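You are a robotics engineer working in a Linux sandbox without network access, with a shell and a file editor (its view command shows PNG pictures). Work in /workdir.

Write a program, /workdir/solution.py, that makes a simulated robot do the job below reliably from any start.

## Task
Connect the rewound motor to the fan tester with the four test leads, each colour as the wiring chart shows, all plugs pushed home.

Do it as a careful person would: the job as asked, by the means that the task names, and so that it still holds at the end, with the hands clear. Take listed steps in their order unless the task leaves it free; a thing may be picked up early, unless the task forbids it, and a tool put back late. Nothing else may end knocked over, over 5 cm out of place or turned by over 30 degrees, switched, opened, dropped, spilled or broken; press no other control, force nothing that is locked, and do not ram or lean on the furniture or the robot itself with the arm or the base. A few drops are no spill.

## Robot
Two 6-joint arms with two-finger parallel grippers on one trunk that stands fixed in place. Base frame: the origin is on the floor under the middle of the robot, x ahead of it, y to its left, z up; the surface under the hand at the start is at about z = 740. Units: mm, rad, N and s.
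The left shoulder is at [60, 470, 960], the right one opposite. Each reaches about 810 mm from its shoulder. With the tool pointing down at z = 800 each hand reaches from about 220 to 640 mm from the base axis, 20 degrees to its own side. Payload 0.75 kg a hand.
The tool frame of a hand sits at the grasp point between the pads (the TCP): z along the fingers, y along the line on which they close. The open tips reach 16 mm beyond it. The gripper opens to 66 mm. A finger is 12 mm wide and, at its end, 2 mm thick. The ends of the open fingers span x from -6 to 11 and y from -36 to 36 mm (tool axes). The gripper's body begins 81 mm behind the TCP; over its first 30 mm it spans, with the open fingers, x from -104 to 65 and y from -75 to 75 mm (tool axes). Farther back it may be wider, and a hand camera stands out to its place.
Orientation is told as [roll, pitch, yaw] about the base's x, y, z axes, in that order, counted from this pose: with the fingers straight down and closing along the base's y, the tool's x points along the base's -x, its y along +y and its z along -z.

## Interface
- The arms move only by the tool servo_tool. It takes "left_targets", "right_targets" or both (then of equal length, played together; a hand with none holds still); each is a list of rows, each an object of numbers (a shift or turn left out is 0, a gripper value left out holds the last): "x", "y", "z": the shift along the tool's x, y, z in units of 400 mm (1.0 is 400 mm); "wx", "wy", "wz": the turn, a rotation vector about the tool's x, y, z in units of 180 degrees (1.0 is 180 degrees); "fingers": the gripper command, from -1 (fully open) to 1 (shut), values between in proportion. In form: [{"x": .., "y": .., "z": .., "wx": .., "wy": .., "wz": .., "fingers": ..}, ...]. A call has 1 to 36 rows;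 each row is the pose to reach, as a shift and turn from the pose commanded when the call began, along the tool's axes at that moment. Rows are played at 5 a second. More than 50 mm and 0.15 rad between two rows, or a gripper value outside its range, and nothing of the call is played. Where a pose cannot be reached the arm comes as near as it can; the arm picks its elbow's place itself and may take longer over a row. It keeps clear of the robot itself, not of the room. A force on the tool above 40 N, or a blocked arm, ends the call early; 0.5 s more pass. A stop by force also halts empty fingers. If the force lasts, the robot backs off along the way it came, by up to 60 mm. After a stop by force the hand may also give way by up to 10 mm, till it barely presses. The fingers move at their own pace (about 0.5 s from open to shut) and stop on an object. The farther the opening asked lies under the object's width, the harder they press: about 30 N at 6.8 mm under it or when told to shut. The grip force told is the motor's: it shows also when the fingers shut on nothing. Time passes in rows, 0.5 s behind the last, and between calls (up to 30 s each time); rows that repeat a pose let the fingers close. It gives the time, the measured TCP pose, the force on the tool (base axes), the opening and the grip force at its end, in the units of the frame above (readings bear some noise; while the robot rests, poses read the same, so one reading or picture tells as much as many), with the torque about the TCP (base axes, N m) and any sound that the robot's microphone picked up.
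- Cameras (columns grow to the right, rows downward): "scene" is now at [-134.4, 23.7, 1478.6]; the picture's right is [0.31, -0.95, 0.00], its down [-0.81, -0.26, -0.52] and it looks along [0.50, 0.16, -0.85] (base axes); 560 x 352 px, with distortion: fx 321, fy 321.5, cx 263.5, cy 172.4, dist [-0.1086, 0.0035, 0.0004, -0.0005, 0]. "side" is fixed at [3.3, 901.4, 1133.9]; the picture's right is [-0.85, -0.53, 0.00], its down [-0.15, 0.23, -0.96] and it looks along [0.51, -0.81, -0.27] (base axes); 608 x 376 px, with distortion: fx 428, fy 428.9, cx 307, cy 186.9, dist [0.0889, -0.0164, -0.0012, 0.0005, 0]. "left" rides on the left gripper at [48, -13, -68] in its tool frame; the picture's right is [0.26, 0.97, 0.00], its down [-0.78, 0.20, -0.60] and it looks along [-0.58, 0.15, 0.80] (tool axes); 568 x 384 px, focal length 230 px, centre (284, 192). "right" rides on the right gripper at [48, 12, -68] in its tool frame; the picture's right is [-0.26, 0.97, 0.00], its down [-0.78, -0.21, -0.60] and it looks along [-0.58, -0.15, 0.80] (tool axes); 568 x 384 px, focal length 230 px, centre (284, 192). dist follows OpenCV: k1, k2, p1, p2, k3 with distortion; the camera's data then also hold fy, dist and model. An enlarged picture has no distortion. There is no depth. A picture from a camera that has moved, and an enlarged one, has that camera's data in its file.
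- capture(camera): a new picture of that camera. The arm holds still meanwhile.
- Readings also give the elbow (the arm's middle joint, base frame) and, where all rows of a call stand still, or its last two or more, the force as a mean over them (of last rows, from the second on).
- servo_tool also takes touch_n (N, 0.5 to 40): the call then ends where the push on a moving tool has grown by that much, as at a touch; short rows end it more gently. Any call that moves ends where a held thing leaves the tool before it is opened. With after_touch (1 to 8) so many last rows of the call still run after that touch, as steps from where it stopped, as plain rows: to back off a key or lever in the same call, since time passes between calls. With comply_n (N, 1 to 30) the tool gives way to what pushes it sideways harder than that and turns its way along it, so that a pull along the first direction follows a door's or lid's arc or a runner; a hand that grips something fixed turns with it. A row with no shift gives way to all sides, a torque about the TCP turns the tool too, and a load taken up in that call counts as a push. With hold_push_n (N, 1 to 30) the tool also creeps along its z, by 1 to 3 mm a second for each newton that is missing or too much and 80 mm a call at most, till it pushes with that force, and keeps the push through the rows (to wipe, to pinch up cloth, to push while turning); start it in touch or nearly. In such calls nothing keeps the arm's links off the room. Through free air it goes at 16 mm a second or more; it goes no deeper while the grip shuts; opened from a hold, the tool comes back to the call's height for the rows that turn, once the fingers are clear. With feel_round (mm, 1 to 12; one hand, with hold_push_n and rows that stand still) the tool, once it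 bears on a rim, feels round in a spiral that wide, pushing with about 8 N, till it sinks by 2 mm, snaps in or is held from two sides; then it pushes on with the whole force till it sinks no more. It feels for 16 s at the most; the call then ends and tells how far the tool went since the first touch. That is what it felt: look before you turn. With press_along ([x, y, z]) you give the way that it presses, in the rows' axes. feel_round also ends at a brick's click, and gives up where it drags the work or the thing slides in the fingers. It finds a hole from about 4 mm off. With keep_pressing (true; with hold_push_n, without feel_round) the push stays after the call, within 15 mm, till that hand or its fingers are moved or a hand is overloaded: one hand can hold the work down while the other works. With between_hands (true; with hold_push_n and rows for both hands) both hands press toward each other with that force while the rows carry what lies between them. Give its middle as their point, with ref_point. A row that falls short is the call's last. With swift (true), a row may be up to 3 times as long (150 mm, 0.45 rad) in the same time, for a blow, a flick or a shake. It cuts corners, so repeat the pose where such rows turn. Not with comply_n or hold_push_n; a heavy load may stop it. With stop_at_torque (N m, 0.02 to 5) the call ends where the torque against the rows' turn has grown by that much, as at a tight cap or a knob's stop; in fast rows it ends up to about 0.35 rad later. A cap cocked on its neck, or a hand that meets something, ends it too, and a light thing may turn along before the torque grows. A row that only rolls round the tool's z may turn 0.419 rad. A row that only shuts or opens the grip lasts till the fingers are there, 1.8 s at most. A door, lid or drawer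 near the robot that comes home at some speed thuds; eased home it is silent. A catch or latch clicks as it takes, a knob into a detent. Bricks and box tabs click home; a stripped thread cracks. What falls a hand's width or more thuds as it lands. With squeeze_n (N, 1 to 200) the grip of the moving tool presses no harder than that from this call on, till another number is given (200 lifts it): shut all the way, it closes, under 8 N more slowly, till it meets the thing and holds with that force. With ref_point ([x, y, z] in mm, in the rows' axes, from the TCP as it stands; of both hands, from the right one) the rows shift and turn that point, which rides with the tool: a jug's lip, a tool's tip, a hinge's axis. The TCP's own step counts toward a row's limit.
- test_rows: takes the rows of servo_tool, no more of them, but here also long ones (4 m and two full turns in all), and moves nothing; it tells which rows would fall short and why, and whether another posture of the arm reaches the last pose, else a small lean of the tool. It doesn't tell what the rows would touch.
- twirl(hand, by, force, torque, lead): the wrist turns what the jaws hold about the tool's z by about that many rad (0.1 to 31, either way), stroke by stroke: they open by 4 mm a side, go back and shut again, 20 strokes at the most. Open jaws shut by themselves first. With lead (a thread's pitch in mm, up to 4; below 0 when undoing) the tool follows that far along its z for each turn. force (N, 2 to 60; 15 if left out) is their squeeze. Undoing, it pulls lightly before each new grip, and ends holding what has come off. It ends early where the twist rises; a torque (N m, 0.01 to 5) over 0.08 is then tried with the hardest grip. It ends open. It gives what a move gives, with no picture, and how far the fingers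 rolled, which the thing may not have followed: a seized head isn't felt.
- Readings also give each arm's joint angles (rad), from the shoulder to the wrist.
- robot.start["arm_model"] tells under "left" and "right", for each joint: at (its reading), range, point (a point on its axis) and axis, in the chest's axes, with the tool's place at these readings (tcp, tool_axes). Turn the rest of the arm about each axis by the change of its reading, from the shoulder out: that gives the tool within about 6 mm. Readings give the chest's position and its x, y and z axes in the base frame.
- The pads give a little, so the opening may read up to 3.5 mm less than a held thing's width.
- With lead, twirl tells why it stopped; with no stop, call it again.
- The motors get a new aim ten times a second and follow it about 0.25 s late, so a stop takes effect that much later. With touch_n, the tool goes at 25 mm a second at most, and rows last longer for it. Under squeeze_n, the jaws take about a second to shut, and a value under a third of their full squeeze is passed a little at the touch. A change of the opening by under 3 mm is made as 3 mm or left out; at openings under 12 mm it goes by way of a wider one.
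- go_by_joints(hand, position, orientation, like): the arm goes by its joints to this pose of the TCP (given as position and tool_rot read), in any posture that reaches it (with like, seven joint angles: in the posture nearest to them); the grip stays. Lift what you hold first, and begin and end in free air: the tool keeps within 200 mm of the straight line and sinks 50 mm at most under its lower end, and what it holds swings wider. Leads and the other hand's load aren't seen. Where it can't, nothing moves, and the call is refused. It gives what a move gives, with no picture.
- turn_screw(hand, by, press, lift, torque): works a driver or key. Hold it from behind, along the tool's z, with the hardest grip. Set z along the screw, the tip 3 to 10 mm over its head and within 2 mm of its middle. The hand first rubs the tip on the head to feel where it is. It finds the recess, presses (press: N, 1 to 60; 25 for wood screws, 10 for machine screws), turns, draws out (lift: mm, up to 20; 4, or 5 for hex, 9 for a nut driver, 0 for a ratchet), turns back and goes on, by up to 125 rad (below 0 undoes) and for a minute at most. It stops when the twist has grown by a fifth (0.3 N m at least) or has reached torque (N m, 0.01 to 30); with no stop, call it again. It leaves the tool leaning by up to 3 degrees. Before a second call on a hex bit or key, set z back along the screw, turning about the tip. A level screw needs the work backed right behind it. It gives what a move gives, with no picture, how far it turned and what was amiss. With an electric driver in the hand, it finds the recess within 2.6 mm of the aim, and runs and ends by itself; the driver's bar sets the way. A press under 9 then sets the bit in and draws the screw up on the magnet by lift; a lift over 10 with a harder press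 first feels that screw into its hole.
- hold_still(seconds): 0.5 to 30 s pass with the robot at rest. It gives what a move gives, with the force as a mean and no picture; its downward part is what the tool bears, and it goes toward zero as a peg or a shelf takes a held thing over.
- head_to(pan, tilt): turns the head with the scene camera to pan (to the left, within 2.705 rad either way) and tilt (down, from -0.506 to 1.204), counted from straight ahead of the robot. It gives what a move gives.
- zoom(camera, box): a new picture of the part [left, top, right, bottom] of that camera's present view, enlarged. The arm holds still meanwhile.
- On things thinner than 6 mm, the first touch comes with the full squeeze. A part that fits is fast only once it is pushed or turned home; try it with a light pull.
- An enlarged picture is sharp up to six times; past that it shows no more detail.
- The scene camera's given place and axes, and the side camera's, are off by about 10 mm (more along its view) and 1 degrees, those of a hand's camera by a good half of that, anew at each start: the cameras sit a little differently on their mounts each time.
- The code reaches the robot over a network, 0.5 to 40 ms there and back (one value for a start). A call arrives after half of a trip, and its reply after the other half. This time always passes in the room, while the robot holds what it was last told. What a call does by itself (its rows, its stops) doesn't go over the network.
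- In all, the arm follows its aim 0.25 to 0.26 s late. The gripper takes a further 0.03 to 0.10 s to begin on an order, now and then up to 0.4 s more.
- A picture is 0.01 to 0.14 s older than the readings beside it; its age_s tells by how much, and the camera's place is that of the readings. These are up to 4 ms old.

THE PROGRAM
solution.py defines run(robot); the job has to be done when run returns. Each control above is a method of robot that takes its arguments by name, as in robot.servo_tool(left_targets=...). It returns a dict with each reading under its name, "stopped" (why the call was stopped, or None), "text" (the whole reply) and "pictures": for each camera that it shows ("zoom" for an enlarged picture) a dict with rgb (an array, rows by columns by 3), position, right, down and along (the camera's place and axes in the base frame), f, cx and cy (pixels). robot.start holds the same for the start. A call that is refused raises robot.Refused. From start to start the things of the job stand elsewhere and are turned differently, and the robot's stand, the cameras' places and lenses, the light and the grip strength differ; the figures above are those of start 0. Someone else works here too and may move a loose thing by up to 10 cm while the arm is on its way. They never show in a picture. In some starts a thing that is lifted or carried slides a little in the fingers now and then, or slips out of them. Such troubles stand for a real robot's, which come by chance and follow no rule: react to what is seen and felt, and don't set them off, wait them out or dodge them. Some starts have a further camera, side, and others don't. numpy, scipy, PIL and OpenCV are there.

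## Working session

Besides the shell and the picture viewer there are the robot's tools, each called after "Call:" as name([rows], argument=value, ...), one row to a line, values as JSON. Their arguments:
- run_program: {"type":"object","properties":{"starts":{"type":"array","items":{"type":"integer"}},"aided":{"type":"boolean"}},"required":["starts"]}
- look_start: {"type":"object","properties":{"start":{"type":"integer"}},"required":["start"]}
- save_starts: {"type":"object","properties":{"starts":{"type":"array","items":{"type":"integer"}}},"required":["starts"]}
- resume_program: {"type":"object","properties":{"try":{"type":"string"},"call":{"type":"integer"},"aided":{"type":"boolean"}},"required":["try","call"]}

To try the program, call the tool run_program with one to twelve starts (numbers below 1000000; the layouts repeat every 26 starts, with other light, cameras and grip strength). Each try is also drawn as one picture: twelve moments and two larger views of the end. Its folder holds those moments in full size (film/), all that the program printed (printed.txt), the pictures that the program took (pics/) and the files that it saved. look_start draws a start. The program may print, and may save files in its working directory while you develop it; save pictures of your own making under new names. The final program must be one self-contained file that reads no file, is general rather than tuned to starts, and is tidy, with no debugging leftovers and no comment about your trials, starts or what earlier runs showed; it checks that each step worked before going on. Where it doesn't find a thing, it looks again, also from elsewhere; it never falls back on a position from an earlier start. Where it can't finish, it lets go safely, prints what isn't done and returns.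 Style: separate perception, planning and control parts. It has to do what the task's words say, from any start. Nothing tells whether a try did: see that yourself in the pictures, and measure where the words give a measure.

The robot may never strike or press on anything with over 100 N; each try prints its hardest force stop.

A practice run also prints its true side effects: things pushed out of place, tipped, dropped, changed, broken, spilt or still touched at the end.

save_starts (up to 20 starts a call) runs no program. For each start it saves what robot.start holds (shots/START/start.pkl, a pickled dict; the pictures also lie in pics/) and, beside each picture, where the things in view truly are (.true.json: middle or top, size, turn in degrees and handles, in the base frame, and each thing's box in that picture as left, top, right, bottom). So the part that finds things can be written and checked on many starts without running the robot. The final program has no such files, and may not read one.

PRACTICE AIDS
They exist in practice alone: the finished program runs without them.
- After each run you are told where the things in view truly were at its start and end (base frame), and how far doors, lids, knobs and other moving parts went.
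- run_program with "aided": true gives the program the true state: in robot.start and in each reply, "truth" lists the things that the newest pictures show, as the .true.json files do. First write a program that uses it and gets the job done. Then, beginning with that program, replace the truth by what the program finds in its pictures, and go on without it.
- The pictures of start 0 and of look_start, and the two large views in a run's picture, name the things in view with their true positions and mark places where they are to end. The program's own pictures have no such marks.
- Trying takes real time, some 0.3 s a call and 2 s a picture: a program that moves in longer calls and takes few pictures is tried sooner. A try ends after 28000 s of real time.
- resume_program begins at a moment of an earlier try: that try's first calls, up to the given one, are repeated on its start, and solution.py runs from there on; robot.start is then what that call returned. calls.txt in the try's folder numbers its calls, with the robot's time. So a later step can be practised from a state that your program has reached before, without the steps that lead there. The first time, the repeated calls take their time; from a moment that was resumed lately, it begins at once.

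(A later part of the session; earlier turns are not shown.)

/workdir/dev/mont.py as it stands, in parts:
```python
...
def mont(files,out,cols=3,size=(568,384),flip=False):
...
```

```bash
cd /workdir/dev; cp -r src src_042; cat src/a_head.py src/b_view.py src/c_plug.py
```

```text
"""Connect the rewound motor to the fan tester with the four test leads.

The head camera finds the two socket panels and the plugs and reads the wiring chart. Each plug
is then taken from the bench by a tilted hand, lined up with its socket by that hand's camera,
pushed home and checked. Units: mm, rad, N. Poses are in the base frame unless told otherwise.
"""
import itertools
from dataclasses import dataclass, field, replace

import cv2
import numpy as np
from scipy import ndimage
from scipy.spatial.transform import Rotation

# =================================================================================================
# Geometry and the shapes of things
# =================================================================================================

DEG = np.pi / 180
BENCH_Z = 740.0
SIDES = ("left", "right")
COLOURS = ("black", "blue", "yellow", "red")

# A plug's frame: origin in the middle of its square body, x toward the pin, z up.
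BODY_LENGTH, BODY_WIDTH, PIN_LENGTH, SLEEVE_LENGTH = 30.0, 13.0, 14.0, 10.0
PIN_TIP = BODY_LENGTH / 2 + PIN_LENGTH
PLUG_Z = BENCH_Z + BODY_WIDTH / 2
PROUD_DEPTH = 10.0  # about so far the pin is in when a plug has not snapped home

# A panel's frame: origin on its face amid the sockets, x into the panel, y to the left, z up.
SOCKET_Y = np.array([69.0, 23.0, -23.0, -69.0])
SOCKET_Z = BENCH_Z + 48.5
RING_RADIUS, HOLE_RADIUS = 10.55, 2.15
SIGHT_BIAS = (-1.6, 0.0, 1.3)  # where a held pin truly is, from where the hand's camera puts it

# The instruments behind their panels, as blocks: from x, to x, half width, height over the bench.
INSTRUMENT_BLOCKS = {"motor": ((0, 30, 100, 86), (30, 145, 100, 130)), "tester": ((0, 130, 105, 150),)}

FINGER_END, WIDE_OPEN = 16.0, 66.0
FINGERTIPS, DOWN = np.array([0, 0, FINGER_END]), np.array([0.0, 0.0, -1.0])
TOOL_DOWN = np.diag([-1.0, 1.0, -1.0])


def unit(vector):
    vector = np.asarray(vector, float)
    return vector / np.maximum(np.linalg.norm(vector, axis=-1, keepdims=True), 1e-9)


def wrapped(angle):
    return (angle + np.pi) % (2 * np.pi) - np.pi


def ramp(value, low, high):
    return np.clip((value - low) / (high - low), 0.0, 1.0)


def grid(*axes):
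    """All combinations of the axes' values, one to a row."""
    return np.stack(np.meshgrid(*axes, indexing="ij"), -1).reshape(-1, len(axes)).astype(float)


def turn(axes, *angles):
    """The rotation by these angles about the named axes, each carried along by those before."""
    return Rotation.from_euler(axes.upper(), angles if len(angles) > 1 else angles[0]).as_matrix()


class Pose:
    """A rigid placement. pose @ pose chains two of them, pose @ points carries points."""

    def __init__(self, position=(0, 0, 0), axes=None):
        self.position = np.array(position, float)
        self.axes = np.eye(3) if axes is None else np.array(axes, float)

    def __matmul__(self, other):
        if isinstance(other, Pose):
            return Pose(self @ other.position, self.axes @ other.axes)
        return np.asarray(other, float) @ self.axes.T + self.position

    @property
    def inverse(self):
        return Pose(-self.position @ self.axes, self.axes.T)

    @property
    def heading(self):
        return np.arctan2(self.axes[1, 0], self.axes[0, 0])

    @property
    def level(self):
        return level_pose(*self.position, self.heading)

    def shifted(self, shift):
        """This pose, moved along the axes that it is given in."""
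        return Pose(self.position + shift, self.axes)

    def stepped(self, step):
        """This pose, moved by a shift and a rotation vector in its own axes."""
        return self @ Pose(step[:3], Rotation.from_rotvec(step[3:]).as_matrix())

    def step_to(self, other):
        gap = self.inverse @ other
        return np.r_[gap.position, Rotation.from_matrix(gap.axes).as_rotvec()]


def level_pose(x, y, z, heading):
    return Pose((x, y, z), turn("z", heading))


def finger_corners(sign, opening, length=60.0):
    """Corners of one finger in the tool frame: of its end first, then of a cut this far behind."""
    corners = []
    for back in (0.0, length):
        inner, outer = opening / 2 + 0.09 * back, opening / 2 + 1.4 + 0.442 * back
        near, far = 5.06 + 0.217 * back, -5.06 - 0.316 * back
        corners += [(x, sign * y, FINGER_END - back)
                    for x, y in ((near, inner), (far, inner), (far, outer), (near, outer))]
    return np.array(corners)


def rounded_body(radius=1.5):
    """Points on the eight rounded corners of a plug's body."""
    half = np.array([BODY_LENGTH, BODY_WIDTH, BODY_WIDTH]) / 2 - radius
    octant = unit(grid(*[range(4)] * 3)[1:]) * radius + half
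    return (grid(*[(-1, 1)] * 3)[:, None] * octant).reshape(-1, 3)


def turned_part(*cuts):
    """Points on circles about the x axis, each given as (x, radius)."""
    angle = np.linspace(0, 2 * np.pi, 24, endpoint=False)
    return np.array([(x, r * np.cos(a), r * np.sin(a)) for x, r in cuts for a in angle])


PLUG_BODY = rounded_body()
PLUG_PIN = turned_part((BODY_LENGTH / 2, 2.0), (PIN_TIP - 2, 2.0), (PIN_TIP, 0.5))
PLUG_SLEEVE = turned_part((-BODY_LENGTH / 2, 4.2), (-BODY_LENGTH / 2 - SLEEVE_LENGTH, 3.0))
PLUG_CORD = turned_part((-BODY_LENGTH / 2 - SLEEVE_LENGTH + 1, 3.0), (-45, 8.0))


# =================================================================================================
# Perception: pictures and outline fitting
# =================================================================================================

class View:
    """A picture with its camera's pose (x right, y down, z along the view)."""

    def __init__(self, picture, camera=None, tool=None, opening=None):
        self.rgb = np.asarray(picture["rgb"], np.float32)
        axes = np.stack([picture["right"], picture["down"], picture["along"]], 1)
        self.camera = camera or Pose(picture["position"], Rotation.from_matrix(axes).as_matrix())
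        self.focal = np.array([picture["f"], picture.get("fy") or picture["f"]])
        self.centre = np.array([picture["cx"], picture["cy"]]) - 0.5
        self.bulge = 0.0 if picture.get("dist") is None else picture["dist"][0]
        self.size = np.array(self.rgb.shape[1::-1])
        self.tool = tool
        self.clear = np.ones(self.rgb.shape[:2], np.float32)
        if opening is not None:
            for sign in (1, -1):
                self.hide(tool @ finger_corners(sign, opening, 72.0), 0.3)

    def project(self, points):
        local = self.camera.inverse @ points
        flat = local[..., :2] / np.maximum(local[..., 2:], 1.0)
        if self.bulge:
            flat = flat * (1 + self.bulge * np.minimum((flat ** 2).sum(-1, keepdims=True), 2.0))
        return flat * self.focal + self.centre

    def rays(self, pixels):
        flat = (np.asarray(pixels, float) - self.centre) / self.focal
        return np.concatenate([flat, np.ones_like(flat[..., :1])], -1) @ self.camera.axes.T

    def on_plane(self, pixels, plane, axis):
        """Where the pixels' rays meet the plane across this axis of a pose, in that pose's frame."""
        origin, rays = plane.inverse @ self.camera.position, self.rays(pixels) @ plane.axes
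        return origin - rays * (origin[axis] / rays[..., axis:axis + 1])

    def scale_at(self, point):
        """Pixels to a millimetre at this point."""
        return self.focal[0] / max((self.camera.inverse @ point)[2], 1.0)

    def silhouette(self, points, margin=0.0):
        """Mask of the convex shape spanned by the points, grown by a margin in mm."""
        mask = np.zeros(self.clear.shape, np.uint8)
        hull = np.round(cv2.convexHull(self.project(points).astype(np.float32)) * 8).astype(np.int32)
        cv2.fillConvexPoly(mask, hull, 1, shift=3)
        if margin:
            width = 2 * round(margin * self.scale_at(points.mean(0))) + 1
            cv2.polylines(mask, [hull], True, 1, min(width, 99), shift=3)
        return mask.astype(np.float32)

    def hide(self, points, margin):
        """Mark what the convex shape covers as not to be relied on."""
        self.clear *= 1 - self.silhouette(points, margin)

    def warp(self, image, points):
        """The image at a two-dimensional array of points; 0 outside the picture."""
        return sample(image, self.project(points))


def sample(image, pixels):
    """The image between its pixels, at an array of places of any shape; 0 outside."""
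    places = np.asarray(pixels, np.float32).reshape(-1, 2)
    count = len(places)
    places = np.pad(places, ((0, -count % 512), (0, 0))).reshape(-1, 512, 2)
    if not count:
        return np.zeros(np.shape(pixels)[:-1] + image.shape[2:], np.float32)
    values = cv2.remap(image, np.clip(places, -1e4, 1e4), None, cv2.INTER_LINEAR)
    return values.reshape((-1,) + image.shape[2:])[:count].reshape(np.shape(pixels)[:-1] + image.shape[2:])


def blurred(image, sigma):
    return cv2.GaussianBlur(image, (0, 0), sigma)


@dataclass
class Edges:
    """Points of a model's outline in one view; the image falls off along their normals."""
    view: View
    image: np.ndarray
    points: np.ndarray
    normals: np.ndarray
    least_step: float


def outline_normals(view, pose, points, tangents, outward):
    """Unit normals, in the picture, of an outline with these tangents and outward directions."""
    here = view.project(pose @ points)
    along = unit(view.project(pose @ (points + 0.01 * tangents)) - here)
    normals = along[:, ::-1] * (1, -1)
    side = ((view.project(pose @ (points + 0.01 * outward)) - here) * normals).sum(1)
    return normals * np.sign(side)[:, None]


def convex_outline(view, pose, cloud, spacing):
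    """Evenly spread points of a convex shape's outline, with their normals in the picture."""
    pixels = view.project(pose @ cloud)
    order = cv2.convexHull(pixels.astype(np.float32), returnPoints=False)[:, 0]
    order = np.r_[order, order[0]]
    sides = np.diff(pixels[order], axis=0)
    run = np.r_[0, np.cumsum(np.linalg.norm(sides, axis=1))]
    at = np.arange(0, run[-1], max(spacing * view.scale_at(pose.position), 1.5))
    points = np.stack([np.interp(at, run, cloud[order, axis]) for axis in range(3)], 1)
    normals = unit(sides[np.searchsorted(run, at, "right") - 1])[:, ::-1] * (1, -1)
    side = ((view.project(pose @ points) - pixels.mean(0)) * normals).sum(1)
    return points, normals * np.sign(side)[:, None]


def search_edges(edges, pose, reach):
    """For each outline point the sharpest fall of the image within reach (mm) along its normal.

    Returns the pixels found, whether each point can be seen, and whether it showed an edge.
    """
    view = edges.view
    half = max(2.5, reach * view.scale_at(pose @ edges.points.mean(0)))
    offsets = np.arange(-np.ceil(half) - 2, np.ceil(half) + 2.1, 0.5)
    start = view.project(pose @ edges.points)
    lines = start[:, None] + offsets[:, None] * edges.normals[:, None]
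    across = edges.normals[:, None, ::-1] * (1, -1)
    profile = sum(sample(edges.image, lines + k * across) for k in (-1, 0, 1)) / 3
    usable = ndimage.minimum_filter1d(sample(view.clear, lines), 7, axis=1) > 0.9
    fall = -ndimage.gaussian_filter1d(profile, 1.8, axis=1, order=1, mode="nearest") * 6
    fall = np.where(usable, fall, 0.0)
    best = (fall * (1 - 0.3 * (offsets / half) ** 2))[:, 3:-3].argmax(1) + 3
    rows = np.arange(len(best))
    before, peak, after = (fall[rows, best + k] for k in (-1, 0, 1))
    between = np.clip((before - after) / np.minimum(2 * (before - 2 * peak + after), -1e-9), -1, 1)
    found = start + (offsets[best] + 0.5 * between)[:, None] * edges.normals
    good = (peak > edges.least_step) & usable[rows, best - 1] & usable[rows, best + 1]
    return found, usable[:, len(offsets) // 2], good


@dataclass
class Fit:
    """A fitted pose, the share of the visible outline that agrees with it, and how much did."""
    pose: Pose
    share: float
    count: int


def fit_outline(outline, guess, spread, reaches, prior=None, tolerance=0.35):
    """Move a model till its outline lies on the pictures' edges.

    outline(pose) gives a list of Edges. spread is the doubt (mm, rad) in the prior pose along its
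    own axes. The search narrows through the reaches (mm); tolerance (mm) is what counts as agreeing.
    """
    pose, prior, stiffness = guess, prior or guess, 1 / np.asarray(spread, float)
    visible, agreeing = 0, 0
    for reach in reaches:
        matches, visible = [], 0
        for edges in outline(pose):
            if len(edges.points):
                found, seen, good = search_edges(edges, pose, reach)
                visible += (seen | good).sum()
                scale = edges.view.scale_at(pose @ edges.points.mean(0))
                matches.append((edges.view, edges.points[good], found[good], edges.normals[good] / scale))
        if sum(len(match[1]) for match in matches) < 6:
            return Fit(pose, 0.0, 0)

        def misses(trial):
            return np.concatenate([((view.project(trial @ points) - found) * normals).sum(1)
                                   for view, points, found, normals in matches])

        for narrowing in (1.0, 0.5, 0.25, 0.15):
            miss = misses(pose)
            slopes = np.stack([misses(pose.stepped(s)) - miss for s in np.eye(6) * 1e-4], 1) / 1e-4
            width = max(reach * narrowing, 0.4 * tolerance)
            weight = 1 / (1 + (miss / width) ** 2) / (width + tolerance)
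            step = np.linalg.lstsq(np.r_[slopes * weight[:, None], np.diag(stiffness)],
                                   np.r_[-miss * weight, pose.step_to(prior) * stiffness], rcond=None)[0]
            pose = pose.stepped(step)
        agreeing = int((np.abs(misses(pose)) < tolerance).sum())
    return Fit(pose, agreeing / max(visible, 1), agreeing)


def calibrate_hand_camera(picture, tool, opening):
    """The hand camera's true pose in the tool frame, from the outline of the open fingers."""
    view = View(picture)
    stated = tool.inverse @ view.camera
    darkness = -blurred(view.rgb.max(2), 0.7)
    points, tangents, outward = [], [], []
    for sign in (1, -1):
        corners = finger_corners(sign, opening, 1.0)
        for first, second, length, count, out in ((3, 7, 32, 14, (1, sign, 0)), (1, 5, 50, 14, (-1, 0, 0)),
                                                  (0, 1, 1, 6, (0, 0, 1))):
            run = (corners[second] - corners[first]) * length
            points += [corners[first] + run * part for part in np.linspace(0.12, 0.9, count)]
            tangents += [unit(run)] * count
            outward += [out] * count
    points, tangents, outward = np.array(points), np.array(tangents), np.array(outward, float)

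    def outline(pose):
        return [Edges(view, darkness, points, outline_normals(view, pose, points, tangents, outward), 10.0)]

    fit = fit_outline(outline, tool, (6, 6, 6, 0.012, 0.012, 0.012), (12, 8, 4, 2, 1, 1), tolerance=0.2)
    return fit.pose.inverse @ tool @ stated, fit.share


# =================================================================================================
# Perception: plugs
# =================================================================================================

# Weights of red, green and blue that make each plug stand out from wood, shadow and panels.
CONTRAST = {"black": (-2, 0, 1), "red": (1, -2, 0), "yellow": (0, 1, -2), "blue": (-1.3, 0, 1)}


def against_wood(view):
    """The logarithms of each pixel's red, green and blue over those of the bench top about it."""
    logs = np.log(blurred(view.rgb, 0.8) + 4)
    coarse = logs[::4, ::4]
    warm, cool = coarse[..., 0] - coarse[..., 1], coarse[..., 2] - coarse[..., 1]
    woody = (warm > 0.08) & (warm < 0.55) & (cool < -0.08) & (cool > -0.6) & (coarse[..., 1] > np.log(45))
    woody &= view.clear[::4, ::4] > 0
    usual = np.median(coarse[woody], 0) if woody.sum() > 100 else np.log((140, 108, 82))
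    weight = np.float32(woody & (np.ptp(coarse - usual, axis=2) < 0.25))
    near = blurred(np.float32(coarse - usual) * weight[..., None], 10) / (blurred(weight, 10)[..., None] + 0.05)
    return logs - usual - cv2.resize(near, view.size.tolist())


def colour_mask(view, colour):
    """From 0 to 1: how surely each pixel shows a plug of this colour, even in a highlight, or "wood"."""
    logs = against_wood(view)
    red, blue, light = logs[..., 0] - logs[..., 1], logs[..., 2] - logs[..., 1], logs[..., 1]
    factors = {
        "red": [(red, 0.3, 0.6), (logs[..., 0], -0.9, -0.6)],
        "yellow": [(blue + red - 0.5 * light.clip(0), -0.35, -0.6), (blue, 0.0, -0.12), (red, 0.45, 0.25),
                   (light, -0.9, -0.6)],
        "blue": [(blue, 0.35, 0.6), (red, -0.25, -0.42)],
        "black": [(blue - red, 0.05, 0.2), (light + 2 * red, -0.3, -0.65), (blue - red, 1.1, 0.8)],
        "wood": [(np.hypot(red, blue), 0.3, 0.2), (light, -1.1, -0.8)],
    }[colour]
    return (np.prod([ramp(*factor) for factor in factors], 0) * view.clear).astype(np.float32)


def plug_match(view, mask, places, headings):
    """How well a plug lying at each of the places with each of the headings explains the mask."""
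    sight = places.mean(0) - view.camera.position
    smear = sight[:2] / abs(sight[2]) * BODY_WIDTH / 2
    body = grid(np.linspace(-13, 13, 7), (-5, 0, 5))
    sleeve, pin = grid((-19, -22, -25), (0,)), grid((22, 26), (0,))
    cord = grid((-34, -42), np.arange(-9, 10, 3))
    scores = np.empty((len(places), len(headings)))
    for index, heading in enumerate(headings):
        axes = turn("z", heading)[:, :2]
        ahead, aside = np.abs(smear @ axes[:2]) + (BODY_LENGTH / 2 + 2.5, BODY_WIDTH / 2 + 2.5)
        border = np.r_[grid(np.linspace(-12, 12, 5), (-aside, aside)), grid((ahead,), (-5, 5))]

        def seen(pattern):
            return view.warp(mask, places[:, None] + pattern @ axes.T)

        tail = seen(cord).reshape(len(places), 2, -1).max(2).mean(1)
        scores[:, index] = (seen(body).mean(1) - seen(border).mean(1)
                            + 0.15 * (seen(sleeve).mean(1) + tail) - 0.1 * seen(pin).mean(1))
    return scores


def align_plug(view, mask, guess, reach, swing):
    """The level pose within a reach and a swing of a guess that best explains the mask: (score, pose)."""
    place, heading = guess.position, guess.heading
    for shifts, turns in ((np.arange(-reach, reach + 1, 3.0), np.arange(-swing, swing + 1, 12.0)),
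                          (np.arange(-3, 3.1, 1.0), np.arange(-10, 11, 2.5))):
        near, headings = place + grid(shifts, shifts, (0,)), heading + turns * DEG
        scores = ndimage.uniform_filter1d(plug_match(view, mask, near, headings), 3, axis=1, mode="nearest")
        at, angle = np.unravel_index(scores.argmax(), scores.shape)
        place, heading = near[at], headings[angle]
    return scores.max(), level_pose(*place, wrapped(heading))


def find_plugs(view, colour, centre, extent):
    """Plugs of this colour on the bench within the extent about a centre, as (score, pose)."""
    mask, wood = colour_mask(view, colour), colour_mask(view, "wood")
    xs, ys = (np.arange(c - e, c + e, 1.5) for c, e in zip(centre, extent))
    places = grid(xs, ys, (PLUG_Z,)).reshape(len(xs), len(ys), 3)
    top = view.warp(mask, places)
    blobs = (blurred(top, 3.0) - blurred(top, 10.0)) * (blurred(view.warp(wood, places), 12.0) > 0.2)
    peaks = np.argwhere((blobs == ndimage.maximum_filter(blobs, 17)) & (blobs > 0.3))
    plugs = []
    for peak in sorted(map(tuple, peaks), key=lambda at: -blobs[at])[:14]:
        score, pose = align_plug(view, mask, Pose(places[peak]), 9, 180)
        whole = view.warp(view.clear, pose @ grid((-22, 0, 18), (-7, 7), (0,))).min() > 0.9
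        flanks = view.warp(wood, pose @ grid(np.arange(-15, 16, 5), (-22, -17, 17, 22), (0,)))
        if whole and flanks.mean() > 0.3:
            plugs.append((score, pose))
    return best_apart(plugs)


def best_apart(plugs, least_score=0.7):
    """The scored plugs that are good enough, best first, without repeats."""
    kept = []
    for score, pose in sorted(plugs, key=lambda plug: -plug[0]):
        if score > least_score and all(np.linalg.norm(pose.position - p.position) > 40 for _, p in kept):
            kept.append((score, pose))
    return kept


def fit_plug(view, colour, guess, spread, reaches):
    """Fit a plug's body and cable sleeve to a close view."""
    image = blurred(view.rgb @ np.float32(CONTRAST[colour]), 0.8)

    def outline(pose):
        edges = []
        for part, others in ((PLUG_BODY, (PLUG_PIN, PLUG_SLEEVE, PLUG_CORD)), (PLUG_SLEEVE, (PLUG_BODY, PLUG_CORD))):
            points, normals = convex_outline(view, pose, part, 0.5)
            covered = sum(view.silhouette(pose @ other, 0.5) for other in others)
            free = sample(covered, view.project(pose @ points)) < 0.1
            edges.append(Edges(view, image, points[free], normals[free], 12.0))
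        return edges

    return fit_outline(outline, guess, spread, reaches)


def best_fit(fits, enough=0.85):
    """The best of the fits; those after one that is good enough are not worked out."""
    tried = []
    for fit in fits:
        tried.append(fit)
        if fit.share > enough and fit.count > 45:
            break
    return max(tried, key=lambda fit: fit.count * fit.share)


def fit_lying_plug(view, colour, guess, spread):
    """Fit a plug that lies within about 15 mm of a guess. It may be propped up or rolled by a cord."""
    _, aligned = align_plug(view, colour_mask(view, colour), guess, 15, 12)
    shifted = [(aligned @ Pose(shift), spread) for shift in grid((0, -5, 5), (0, -4, 4), (0,))]
    propped = [(aligned @ Pose(axes=turn("yx", pitch, roll)), np.maximum(spread, (0, 0, 0, 0.3, 0.1, 0)))
               for pitch, roll in grid((0, -0.2, 0.2), (0, -0.4, 0.4, 0.78))]
    starts = shifted[:1] + [(guess, spread)] + shifted[1:] + propped
    return best_fit(fit_plug(view, colour, *start, (4, 2, 1, 1)) for start in starts)


def lies_reversed(view, colour, plug):
    """Whether a fitted plug's outline fits clearly better with its sleeve at the other end."""
    forward, backward = (fit_plug(view, colour, pose, (2, 2, 2, 0.02, 0.02, 0.02), (1, 1))
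                         for pose in (plug, plug @ Pose(axes=turn("z", np.pi))))
    log("direction", forward.count, forward.share, backward.count, backward.share)  #DBG
    return backward.share > forward.share + 0.08 and backward.count > 1.1 * forward.count


def fit_held_plug(view, colour, held):
    """Fit the plug between the fingers, allowing for a slide. Poses are in the tool frame."""
    slides = [(0, 0, 0), (-5, 0, 0), (5, 0, 0), (0, -3, 0), (0, 3, 0), (0, 0, -0.2), (0, 0, 0.2), (10, 0, 0), (-10, 0, 0)]
    best = best_fit(fit_plug(view, colour, view.tool @ held.stepped((ahead, 0, up, 0, pitch, 0)),
                             (3, 0.3, 3, 0.005, 0.04, 0.005), (2.5, 1.5, 1, 1)) for ahead, up, pitch in slides)
    return Fit(view.tool.inverse @ best.pose, best.share, best.count)


def hide_plug(view, pose):
    for part in (PLUG_BODY, PLUG_PIN, PLUG_SLEEVE):
        view.hide(pose @ part, 0.5)
```

```bash
cd /workdir/dev; cat src/d_panel.py src/h_kin.py; cat dbg.py summ.py mont.py ed.py; ls ../runs | tail -20; ls ../runs/042_start7 | grep -v '^d[0-9]'
```

```text
# =================================================================================================
# Perception: socket panels
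# =================================================================================================

@dataclass
class Panel:
    """An instrument's socket panel: its pose, its print, and the colours plugged in, by socket.

    proud holds the sockets whose plugs have not snapped home yet.
    """
    name: str
    pose: Pose
    pattern: np.ndarray
    words: np.ndarray
    plugs: dict = field(default_factory=dict)
    proud: set = field(default_factory=set)


def facing(face, socket, roll, gap, above=0.0):
    """The pose of a plug that points at a socket with its tip this gap before a panel's face."""
    return face @ Pose((-PIN_TIP - gap, SOCKET_Y[socket], above), turn("x", roll))


def hide_standing_plugs(view, face, sockets):
    for socket in sockets:
        view.hide(face @ grid((-44, 0), SOCKET_Y[socket] + np.array((-8, 8)), (-8, 8)), 0.5)


def shows_plug(view, face, socket, colour):
    """Whether a plug of this colour stands in the socket."""
    top = facing(face, socket, 0.0, -PIN_LENGTH) @ grid(np.arange(-12, 13, 3), (-3, 0, 3), (BODY_WIDTH / 2,))
    log("inspect", colour, view.warp(colour_mask(view, colour), top).mean())  #DBG
    return view.warp(colour_mask(view, colour), top).mean() > 0.3


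def circle(radius, count):
    """Points of a circle on a panel's face, about its origin."""
    angle = np.linspace(0, 2 * np.pi, count, endpoint=False)
    return radius * np.stack([0 * angle, np.cos(angle), np.sin(angle)], 1)


def find_socket_rows(view, centre, extent):
    """Rows of four sockets (dark holes amid even, light rings) near a place, as (score, pose)."""
    light = np.log(blurred(view.rgb[..., 0], 0.7) + 4)
    xs, ys = (np.arange(c - e, c + e, 1.0) for c, e in zip(centre, extent))
    places = grid(xs, ys, (SOCKET_Z,)).reshape(len(xs), len(ys), 3)
    ring = np.stack([view.warp(light, places + point) for point in circle(6.5, 10)])
    holes = np.clip(2 * ring.min(0) - ring.max(0) - view.warp(light, places), 0, 0.5)
    holes = ndimage.maximum_filter(holes * (view.warp(view.clear, places) > 0.9), 3)
    headings = np.arange(-50, 50.1, 1.0) * DEG
    scores = np.zeros((len(headings),) + holes.shape, np.float32)
    for score, heading in zip(scores, headings):
        for y in SOCKET_Y:
            shift = np.array([[1, 0, -y * np.cos(heading)], [0, 1, y * np.sin(heading)]])
            score += cv2.warpAffine(holes, shift, holes.shape[::-1]) / 2
    scores, rows = ndimage.uniform_filter(scores, 3), []
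    for _ in range(2):
        angle, i, j = np.unravel_index(scores.argmax(), scores.shape)
        rows.append((scores[angle, i, j], level_pose(*places[i, j], headings[angle])))
        scores[:, np.linalg.norm(places - places[i, j], axis=2) < 170] = 0
    return best_apart(rows, 0.8)


def face_points(ys, zs):
    """Points of a panel's face as the rows and columns of a picture taken from the front."""
    return np.stack(np.broadcast_arrays(0.0, ys[None, ::-1], zs[::-1, None]), -1)


def face_pattern(view, pose, margin=(0, 0)):
    """The print about the sockets, 1 mm a pixel and freed of shading, and where it can be seen."""
    aside, up = margin
    pixels = view.project(pose @ face_points(np.arange(-95.0 - aside, 96 + aside), np.arange(-15.0 - up, 33 + up)))
    seen = (sample(view.clear, pixels) > 0.9).astype(np.float32)
    light = np.sqrt(sample(view.rgb[..., 0], pixels)) * seen
    fine, coarse = (blurred(light, sigma) / (blurred(seen, sigma) + 1e-3) for sigma in (1.2, 5.0))
    return (fine - coarse) * seen, seen


def match_face(view, panel, guess, reach):
    """Where a panel's print shows within reach (aside, up) of a guess: (correlation, pose)."""
    pattern, weight = panel.pattern.copy(), np.ones_like(panel.pattern)
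    for socket in panel.plugs:
        column = int(95 - SOCKET_Y[socket])
        pattern[22:, column - 16:column + 17] = weight[22:, column - 16:column + 17] = 0

    def best_at(depth, roll):
        pose = guess.shifted(depth * (guess.position - view.camera.position)) @ Pose(axes=turn("x", roll * DEG))
        image, seen = face_pattern(view, pose, reach)
        product, shown, power = (cv2.matchTemplate(first, second, cv2.TM_CCORR) for first, second in (
            (image, pattern), (seen, pattern ** 2), (image ** 2, weight)))
        scores = product / np.sqrt(np.maximum(shown, 0.5 * (pattern ** 2).sum()) * np.maximum(power, 1.0))
        row, column = np.unravel_index(scores.argmax(), scores.shape)
        return scores.max(), pose @ Pose((0, reach[0] - column, reach[1] - row)), depth, roll

    best = (0.0, guess, 0.0, 0.0)
    for depths, rolls in ((np.arange(-0.15, 0.16, 0.05), np.arange(-12, 13, 4)), ((-0.02, 0, 0.02), (-1.5, 0, 1.5))):
        best = max((best_at(*trial) for trial in grid(depths, rolls) + best[2:]), key=lambda match: match[0])
    return best[:2]


def fit_sockets(views, guess, spread, reaches, prior=None):
    """Fit a panel's pose to its rings and holes, in views taken from one camera pose."""
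    lights = [blurred(view.rgb[..., 0], 0.7) for view in views]

    def outline(pose):
        edges = []
        for radius, count, sign, step in ((RING_RADIUS, 48, 1, 5.0), (HOLE_RADIUS, 20, -1, 20.0)):
            outward = np.tile(circle(1.0, count), (4, 1))
            points = radius * outward + np.repeat(grid((0,), SOCKET_Y, (0,)), count, 0)
            for view, light in zip(views, lights):
                normals = outline_normals(view, pose, points, np.cross((1, 0, 0), outward), outward)
                edges.append(Edges(view, sign * light, points, normals, step))
        return edges

    return fit_outline(outline, guess, spread, reaches, prior)


def stood_on_bench(view, face):
    """The upright pose, at the sockets' known height, that shows them where this pose does."""
    ends = view.on_plane(view.project(face @ grid((0,), SOCKET_Y[::3], (0,))), Pose((0, 0, SOCKET_Z)), 2)
    across = ends[0] - ends[1]
    return level_pose(*ends.mean(0)[:2], SOCKET_Z, np.arctan2(-across[0], across[1]))


def fit_upright(view, guess):
    """Fit the pose of a panel that stands on the bench to a view from afar."""
    return stood_on_bench(view, fit_sockets([view], guess, (3, 3, 0.3, 0.003, 0.003, 0.05), (2, 1, 1)).pose)


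def describe_panel(view, face):
    """The panel at this pose. The motor's is dark and the tester's light."""
    ring, ground = (np.median(view.warp(view.rgb[..., 1], face @ circle(radius, 12) + face.axes[:, 1] * 23))
                    for radius in (6.5, 15.0))
    name = "motor" if ground < 0.5 * ring else "tester"
    return Panel(name, face, face_pattern(view, face)[0], socket_words(view, face))

# =================================================================================================
# Planning: the arms' kinematics
# =================================================================================================

SHOULDERS = {"left": np.array([60.0, 470.0, 960.0]), "right": np.array([60.0, -470.0, 960.0])}
UPPER_ARM, FOREARM, HAND_LENGTH = 305.8, 300.0, 200.0
JOINT_SLACK = np.array([0.008, 0.028, 0.02, 0.022, 0.012, 0.03])
JOINT_FRICTION = np.array([0.003, 0.012, 0.007, 0.0055, 0.008, 0.0045])  # as the bend that it holds
JOINT_STIFFNESS = np.array([60e3, 250e3, 270e3, 25e3, 70e3, 10e3])  # N mm to a radian


def joint_angles(side, pose):
    """Waist, upper arm's lean, elbow, forearm roll, wrist bend and wrist roll for a tool pose.

    Where the wrist lies out of reach, the arm is told as stretched toward it.
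    """
    x, y, z = pose.position - HAND_LENGTH * pose.axes[:, 2] - SHOULDERS[side]
    span, waist, slope = np.linalg.norm((x, y, z)), np.arctan2(y, x), np.arctan2(np.hypot(x, y), z)
    raised, dropped = (np.arccos(np.clip((a * a + span * span - b * b) / (2 * a * span), -1, 1))
                       for a, b in ((UPPER_ARM, FOREARM), (FOREARM, UPPER_ARM)))
    hand = turn("zy", waist, slope + dropped).T @ pose.axes
    return np.array([waist, slope - raised, raised + dropped, np.arctan2(hand[1, 2], hand[0, 2]),
                     np.arccos(np.clip(hand[2, 2], -1, 1)), np.arctan2(hand[2, 1], -hand[2, 0])])


def arm_frames(side, joints):
    """The poses of elbow, wrist and tool at these joint angles."""
    waist, lean, elbow, *hand = joints
    upper = Pose(SHOULDERS[side], turn("zy", waist, lean)) @ Pose((0, 0, UPPER_ARM), turn("y", elbow))
    wrist = upper @ Pose((0, 0, FOREARM), turn("zyz", *hand))
    return upper, wrist, wrist @ Pose((0, 0, HAND_LENGTH))


def jacobian(side, pose):
    """How the tool's position and its turn about the base's axes change with each joint."""
    joints = joint_angles(side, pose)
    here = arm_frames(side, joints)[2]
    steps = np.array([here.step_to(arm_frames(side, joints + nudge)[2]) for nudge in np.eye(6) * 1e-5]) / 1e-5
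    return np.r_[here.axes @ steps.T[:3], here.axes @ steps.T[3:]]

np.set_printoptions(precision=1,suppress=True,linewidth=250)
LOG=[]
def _f(x):
    if isinstance(x,(float,np.floating)): return f"{x:.2f}"
    if isinstance(x,(list,tuple)): return "("+" ".join(_f(y) for y in x)+")"
    return str(x)
def log(*a):
    with open('log.txt','a') as f: f.write(" ".join(_f(x) for x in a)+"\n")
def fmt(s): return f"{s[:3]}{s[3:]/DEG}"
N=[0]
def dbg(view,name,clouds):
    im=view.rgb.astype(np.uint8).copy()
    for pts in clouds:
        for p in np.clip(view.project(pts),-999,9999): cv2.circle(im,(int(round(p[0]*16)),int(round(p[1]*16))),8,(0,255,0),-1,shift=4)
    N[0]+=1; cv2.imwrite(f"d{N[0]:03d}_{name}.jpg",im[:,:,::-1],[cv2.IMWRITE_JPEG_QUALITY,92]); log(f"      d{N[0]:03d}_{name}") if name in('plug','near','high') else None
def plugpts(view,pose): return [pose@convex_outline(view,pose,c,2.0)[0] for c in (PLUG_BODY,PLUG_PIN,PLUG_SLEEVE)]
def ringpts(pose): return [pose@(circle(r,n)+(0,y,0)) for y in SOCKET_Y for r,n in ((RING_RADIUS,24),(HOLE_RADIUS,8))]
_print=print
def print(*a): _print(*a); log("PRINT",*a)
CALLS=[0]
def trace(control,reply):
    CALLS[0]+=1
    for line in reply["text"].splitlines():
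        if line.startswith("heard"): log("  ",line,"call",CALLS[0])
    if reply.get("stopped") and "as much as was asked" not in reply["stopped"]: log("   stopped:",reply["stopped"][:110],"call",CALLS[0])
    if control=="capture" or control=="zoom": TRUTH[0]=reply.get("truth")
TRUTH=[None]
def truth_of(*names):
    t=TRUTH[0]
    if not t: return ""
    t=t['things'] if isinstance(t,dict) else t
    return [(x['name'][:6],np.array(x['centre']),x.get('yaw')) for x in t if any(n in x['name'] for n in names)]
import sys,re,glob
for d in sorted(sum((glob.glob(f'/workdir/runs/{a}*') for a in sys.argv[1:]),[]),key=lambda d:(d.split('_start')[0],int(d.split('start')[-1]))):
    print('==',d.split('/')[-1]); row=[]; ent=[]
    for l in open(d+'/log.txt'):
        n=[float(x) for x in re.findall(r'-?\d+\.?\d*',l)]
        if l.startswith('CHOICE'):
            if row: print(' ',*row)
            w=l.split(); row=[w[1][:3]+'/'+w[2][0], (w[4][1]+' t%.0f r%.0f s%.0f'%tuple(n[1:4])+(' TOW%.0f'%n[4] if 'True' in l else '') if 'inf' not in l else 'inf'),'@'+w[-1]]
        if l.startswith('RESEAT'): print(' ',*row); row=[l.strip()]
        if l.startswith('astride'): row.append('a(%.0f %.0f %.0f)'%tuple(n[:3])); ent=[]
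        if l.startswith('insertion'): row.append('i%.0f/%.0f'%(n[-1],n[-2]) if len(n)>2 else 'iNone')
        if l.startswith('held'): held='z%.0f p%.0f'%(n[8],n[10])
        if l.startswith('lookout'): row.append(held)
        if l.startswith('  tip'): last=n
        if l.startswith('  edge'): ent.append(1)
        if l.startswith('entered'): row.append('e%d(%.1f %.1f)>(%.1f %.1f %.1f)'%(len(ent),last[1],last[2],*n[:3])); ent=[]
        if l.startswith('PUSH'): row.append(('SNAP' if n[1] else 'NO')+' F%.0f L%.0f d%.0f'%tuple(n[2:5]))
        if l.startswith('soft width'): row.append('sw%.0f'%n[0])
        if l.startswith('width'): row.append('w%.0f'%n[0])
        if l.startswith('ROLLED') or l.startswith('lay aside'): row.append(l.strip())
        if l.startswith('   stopped'): row.append('[STOP '+l.split(':')[2][1:34]+' '+l.split()[-1]+']')
        if l.startswith('   heard') and 'snap' not in l: row.append('['+l.strip()+']')
        if l.startswith('PRINT'): row.append('<<'+l[6:90].strip()+'>>')
    print(' ',*row)
import sys, cv2, numpy as np, glob, os
def mont(files,out,cols=3,size=(568,384),flip=False):
    ims=[]
    for f in files:
        im=cv2.imread(f) if isinstance(f,str) else f
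        if flip: im=im[::-1,::-1].copy()
        s=min(size[0]/im.shape[1],size[1]/im.shape[0])
        if abs(s-1)>0.03 or s<1: im=cv2.resize(im,(int(im.shape[1]*s),int(im.shape[0]*s)),interpolation=cv2.INTER_AREA)
        c=np.zeros((size[1],size[0],3),np.uint8); c[:im.shape[0],:im.shape[1]]=im[:size[1],:size[0]]
        if isinstance(f,str): cv2.putText(c,os.path.basename(f)[:-4],(3,size[1]-6),0,0.5,(0,255,255),1)
        ims.append(c)
    while len(ims)%cols: ims.append(np.zeros_like(ims[0]))
    cv2.imwrite(out,np.vstack([np.hstack(ims[i:i+cols]) for i in range(0,len(ims),cols)]))
if __name__=='__main__':
    run=sys.argv[1]; nums=sys.argv[2].split(',')
    d=glob.glob(f'/workdir/runs/{run}*')[0]
    files=[]
    for n in nums: files+=sorted(glob.glob(f'{d}/pics/{int(n):03d}_*.png'))
    cols=int(sys.argv[3]) if len(sys.argv)>3 else 3
    sc=float(sys.argv[4]) if len(sys.argv)>4 else 1
    mont(files,'/workdir/dev/v/m.png',cols,(int(568*sc),int(384*sc)))
def sub(f,a,b):
    s=open(f).read(); assert s.count(a)==1,(f,a,s.count(a)); open(f,'w').write(s.replace(a,b))
def between(f,a,b,new):
    s=open(f).read(); i=s.index(a); j=s.index(b,i) if b else len(s); open(f,'w').write(s[:i]+new+s[j:])
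033_start1
033_start2
033_start3
033_start4
033_start5
034_start0
035_start0
036_start0
037_start0
038_start0
039_start0
040_start0
040_start3
041_start3
042_start3
042_start4
042_start5
042_start6
042_start7
042_start8
calls.txt
film
film.png
log.txt
pics
printed.txt
solution.py
```

View /workdir/runs/042_start7/film.png

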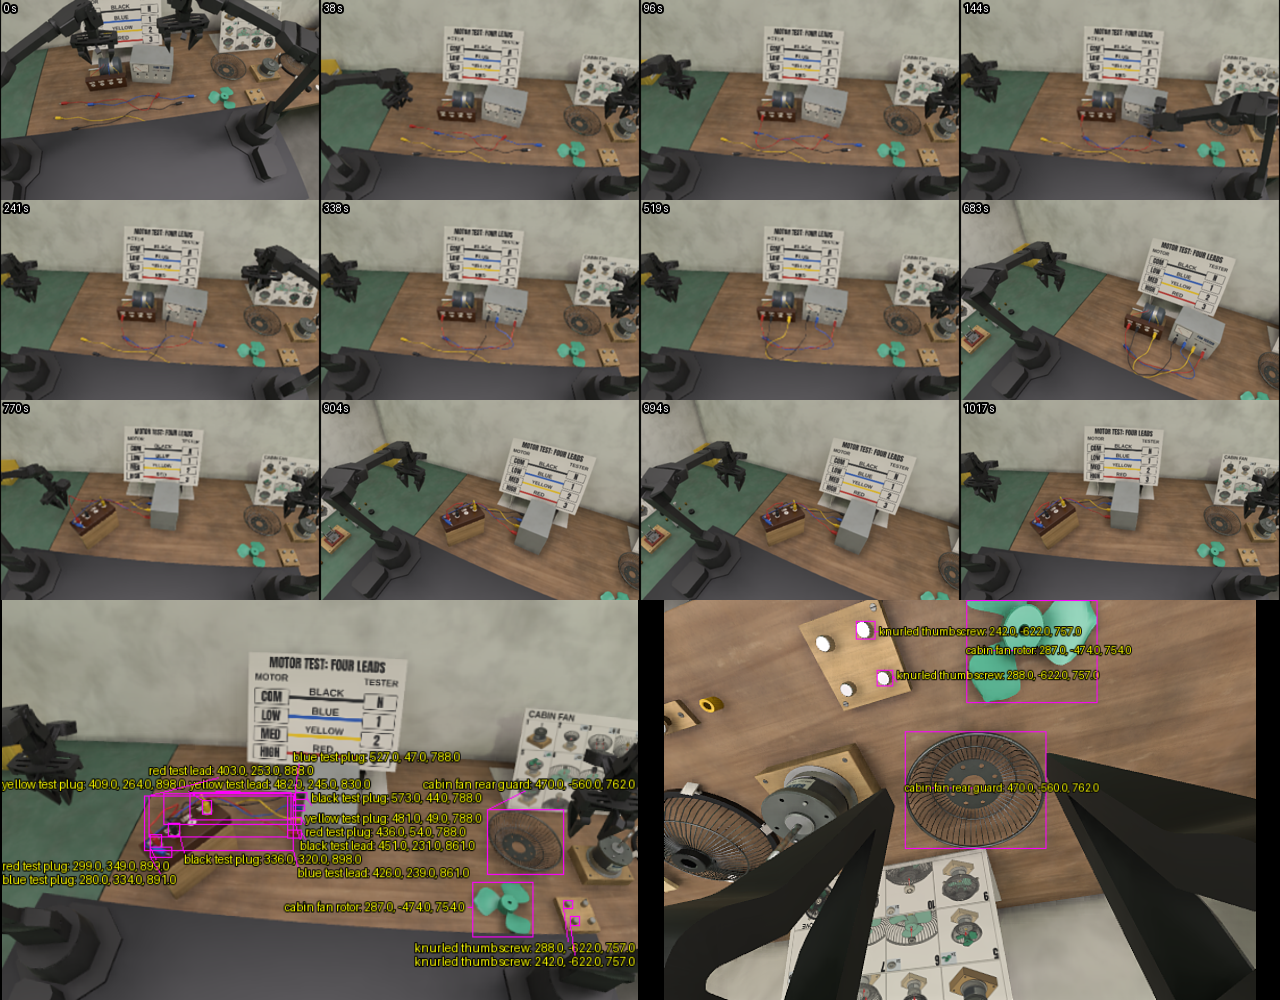

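```bash
cd /workdir/runs/042_start7; grep -n "CHOICE" log.txt; sed -n 370,492p calls.txt | cut -c1-170
```

```text
12:CHOICE red motor 0.00 (left 20.00 -5.00 0.00 0.00 False) call 20
70:CHOICE red tester 0.00 (right 30.00 5.00 0.00 0.00 False) call 71
142:CHOICE black tester 0.00 (right 25.00 0.00 0.00 0.00 False) call 131
195:CHOICE blue tester 0.00 (right 25.00 5.00 15.00 0.00 False) call 179
270:CHOICE yellow motor 0.00 (left 20.00 0.00 0.00 0.00 False) call 244
295:CHOICE yellow motor 0.00 (left 25.00 0.00 0.00 0.00 False) call 267
351:CHOICE black motor 0.00 (left 20.00 20.00 15.00 0.00 False) call 314
417:CHOICE yellow tester 0.00 (right 25.00 -20.00 -15.00 0.00 False) call 375
485:CHOICE blue motor 0.00 (left 20.00 15.00 0.00 0.00 False) call 458
518:CHOICE blue motor 0.00 (left 20.00 0.00 0.00 0.00 False) call 496
525:CHOICE blue motor 0.00 (left 25.00 0.00 0.00 0.00 False) call 504
532:CHOICE blue motor 0.00 (left 15.00 0.00 180.00 28.00 True) call 511
539:CHOICE blue motor 0.00 (left 30.00 0.00 0.00 0.00 False) call 521
546:CHOICE blue motor 0.00 (left -15.00 0.00 0.00 28.00 True) call 528
564:CHOICE blue motor 0.00 (left 15.00 5.00 180.00 0 True) call 567
580:CHOICE blue motor 0.00 (left 20.00 0.00 0.00 0.00 False) call 602
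370 538.2 s servo_tool
371 538.2 s capture
372 546.2 s servo_tool
373 549.5 s servo_tool
374 556.1 s servo_tool
375 556.1 s capture
376 565.1 s servo_tool
377 567.9 s servo_tool
378 567.9 s zoom
379 567.9 s zoom
380 569.7 s servo_tool
381 570.4 s servo_tool
382 570.4 s zoom
383 571.4 s servo_tool
384 572.1 s servo_tool
385 572.1 s zoom
386 573.7 s servo_tool
387 575.2 s servo_tool
388 577.1 s servo_tool
389 577.1 s zoom
390 579.5 s servo_tool
391 580.8 s servo_tool
392 582.7 s servo_tool
393 582.7 s zoom
394 582.8 s zoom
395 588.8 s servo_tool
396 588.8 s zoom
397 590.9 s servo_tool
398 591.6 s servo_tool
399 591.6 s zoom
400 591.7 s zoom
401 593.2 s servo_tool
402 594.8 s servo_tool
403 596.3 s servo_tool
404 596.3 s zoom
405 596.3 s zoom
406 597.9 s servo_tool
407 599.4 s servo_tool
408 600.9 s servo_tool
409 600.9 s zoom
410 601.0 s zoom
411 601.8 s servo_tool
412 602.5 s servo_tool
413 603.2 s servo_tool
414 603.9 s servo_tool
415 604.6 s servo_tool
416 605.5 s servo_tool
417 606.9 s servo_tool
418 608.2 s servo_tool
419 609.6 s servo_tool
420 610.9 s servo_tool
421 611.7 s servo_tool
422 613.3 s servo_tool
423 614.8 s servo_tool
424 624.2 s servo_tool
425 629.2 s servo_tool
426 629.2 s zoom
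427 630.0 s zoom
428 630.9 s zoom
429 630.9 s zoom
430 636.4 s servo_tool
431 636.5 s capture
432 643.1 s servo_tool
433 643.1 s capture
434 647.9 s servo_tool
435 648.0 s capture
436 655.8 s servo_tool
437 659.1 s servo_tool
438 665.7 s servo_tool
439 665.7 s capture
440 671.6 s servo_tool
441 671.6 s capture
442 674.3 s servo_tool
443 674.3 s capture
444 681.9 s servo_tool
445 683.2 s head_to
446 683.2 s capture
447 683.2 s zoom
448 683.2 s zoom
449 684.9 s head_to
450 685.0 s capture
451 685.0 s zoom
452 685.0 s zoom
453 686.4 s head_to
454 686.4 s capture
455 686.5 s zoom
456 686.5 s zoom
457 691.8 s servo_tool
458 691.8 s capture
459 701.6 s servo_tool
460 703.3 s servo_tool
461 703.3 s zoom
462 703.4 s zoom
463 705.5 s servo_tool
464 705.6 s zoom
465 707.0 s servo_tool
466 707.9 s servo_tool
467 707.9 s zoom
468 709.8 s servo_tool
469 711.3 s servo_tool
470 713.3 s servo_tool
471 713.3 s zoom
472 715.0 s servo_tool
473 716.5 s servo_tool
474 718.4 s servo_tool
475 718.5 s zoom
476 718.7 s zoom
477 727.6 s servo_tool
478 729.3 s servo_tool
479 729.3 s zoom
480 734.5 s servo_tool
481 735.6 s servo_tool
482 736.3 s servo_tool
483 738.4 s servo_tool
484 740.7 s servo_tool
485 742.2 s servo_tool
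486 750.1 s servo_tool
487 751.0 s servo_tool
488 752.5 s servo_tool
489 754.4 s servo_tool
490 756.1 s servo_tool
491 757.5 s servo_tool
492 759.0 s servo_tool
```

```bash
cd /workdir/runs/042_start7; sed -n 470,524p log.txt | cut -c1-220; ls | grep '^d' | tail -12; ls pics | tail -90 | tr '\n' ' '; ls film
```

```text
PUSH tester 2 right snap 1 F 6.04 lever 390.82 tip [13.6 -0.8  0.5]
  slack [13.3 -1.2  0.7] [-2.7 -8.3  2.9]
track motor 0.97 [-0. -0.  0.][0. 0. 0.]
track tester 0.94 [-0.7 -3.2  0. ][0.  0.  1.2]
lying blue ()
lying blue ((0.96 [333.5 149.5] -110.00))
lying blue ()
lying blue ((0.94 [329.5 154.5] 65.00))
lying blue ()
lying blue ((1.06 [320. 143.] 67.50))
lying blue ()
lying blue ()
lying blue ()
lying blue ()
lying blue ((0.96 [334. 150.] -115.00))
CHOICE blue motor 0.00 (left 20.00 15.00 0.00 0.00 False) call 458
sight ((1.04 [-14.5   0.    0. ] -180.00))
refit [319.3 150.3 746.9] [-114.4    0.4   -0.5] 0.80 138
      d110_plug
direction 136 0.80 147 0.90
refit [320.3 153.4 746.3] [-114.3    0.4   -0.5] 0.74 137
      d111_plug
direction 136 0.74 149 0.89
refit [320.8 154.1 745.8] [-114.4    0.3   -1.1] 0.77 127
      d112_plug
  edge [-3.3  3.6 -0.3] [ 0.8 -0.1 -0.3]
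  edge [0.2 0.5 0. ] [0.1 0.2 0.1]
refit [321.6 154.9 746. ] [-114.6    0.7   -1.8] 0.81 117
      d113_plug
astride 2.11 3.29 0.39 [-12.   15.7  29.7]
   stopped: stopped in row 1 (left hand): the force on the tool passed its limit at 50 N (the readings are from after the  call 472
soft width 19.50 [-1.7 -0.1  2.1]
width 11.70 [-2.7  0.7  0.8]
held [-0.8  0.2 -0.8][ 0.   0.6 -0. ] abs [-2.9  0.2 -1.1][ 0.   0.6 -0. ] 0.82 62
track motor 0.91 [0. 0. 0.][ 0.  0. -0.]
insertion 3.40 (12.00 0.00)
      d115_high
lookout 0.42 [-36.1  86.4  19. ][-0.6  0.8 -1.4] 0.09 6
TROUBLE the motor's sockets are not where they were seen call 479
lay aside ([310.  190.  746.5] 45.00)
PRINT Setback: the motor's sockets are not where they were seen.
   stopped: stopped in row 2 (left hand): the force on the tool passed its limit at 40 N (the readings are from after the  call 487
   stopped: stopped in row 8 (left hand): the force on the tool passed its limit at 40 N (the readings are from after the  call 489
   stopped: stopped in row 5 (left hand): the force on the tool passed its limit at 40 N (the readings are from after the  call 491
   stopped: stopped in row 5 (left hand): the force on the tool passed its limit at 40 N (the readings are from after the  call 492
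track motor 0.29 [ -89.4 -107.7    0. ][ 0.   0.  -5.2]
track tester 0.43 [-73.5  81.3   0. ][0.  0.  1.8]
lying blue ((1.30 [378.5 421.5] -103.50) (0.81 [393. 462.] 65.00))
CHOICE blue motor 0.00 (left 20.00 0.00 0.00 0.00 False) call 496
sight ()
TROUBLE the blue plug is not where it was seen call 499
PRINT Setback: the blue plug is not where it was seen.
track motor 0.29 [-83.7 -90.4   0. ][ 0.   0.  -6.3]
track tester 0.44 [-73.5  81.3   0. ][0.  0.  1.8]
lying blue ((1.30 [379.5 422.5] -101.00))
d104_held.jpg
d105_near.jpg
d106_wide.jpg
d107_held.jpg
d108_near.jpg
d109_wide.jpg
d110_plug.jpg
d111_plug.jpg
d112_plug.jpg
d113_plug.jpg
d114_held.jpg
d115_high.jpg
576_zoom.json 576_zoom.png 577_zoom.json 577_zoom.png 579_zoom.json 579_zoom.png 582_zoom.json 582_zoom.png 583_zoom.json 583_zoom.png 584_zoom.json 584_zoom.png 585_zoom.json 585_zoom.png 587_left.json 587_left.png 590_left.json 590_left.png 592_left.json 592_left.png 596_right.json 596_right.png 598_right.json 598_right.png 600_right.json 600_right.png 603_scene.json 603_scene.png 604_zoom.json 604_zoom.png 605_zoom.json 605_zoom.png 607_scene.json 607_scene.png 608_zoom.json 608_zoom.png 609_zoom.json 609_zoom.png 611_scene.json 611_scene.png 612_zoom.json 612_zoom.png 613_zoom.json 613_zoom.png 615_left.json 615_left.png 617_left.json 617_left.png 620_zoom.json 620_zoom.png 622_zoom.json 622_zoom.png 623_zoom.json 623_zoom.png 624_zoom.json 624_zoom.png 625_zoom.json 625_zoom.png 627_left.json 627_left.png 629_left.json 629_left.png 632_left.json 632_left.png 636_right.json 636_right.png 638_right.json 638_right.png 640_right.json 640_right.png 643_scene.json 643_scene.png 644_zoom.json 644_zoom.png 645_zoom.json 645_zoom.png 647_scene.json 647_scene.png 648_zoom.json 648_zoom.png 649_zoom.json 649_zoom.png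 651_scene.json 651_scene.png 652_zoom.json 652_zoom.png 653_zoom.json 653_zoom.png 656_zoom.json 656_zoom.png 00_0s.png
01_38s.png
02_96s.png
03_144s.png
04_241s.png
05_338s.png
06_519s.png
07_683s.png
08_770s.png
09_904s.png
10_994s.png
11_1017s.png
```

```bash
cd /workdir/dev; R=../runs/042_start7; ls $R/pics | grep png | awk -F_ '$1>420 && $1<490' | tr '\n' ' '; python3 -c "
from mont import mont
R='$R/'
import glob
p=lambda n: glob.glob(R+'pics/%03d_*.png'%n)[0]
mont([R+'d110_plug.jpg',R+'d112_plug.jpg',R+'d113_plug.jpg',R+'d114_held.jpg',R+'d115_high.jpg',R+'film/07_683s.png'],'v/m.png',3,(568,384))"
```

```text
421_zoom.png 424_zoom.png 427_zoom.png 431_zoom.png 436_zoom.png 437_zoom.png 439_zoom.png 442_zoom.png 443_zoom.png 447_zoom.png 448_zoom.png 452_zoom.png 453_zoom.png 470_zoom.png 471_zoom.png 472_zoom.png 473_zoom.png 475_left.png 478_left.png 480_left.png 484_right.png 486_right.png 488_right.png 
```

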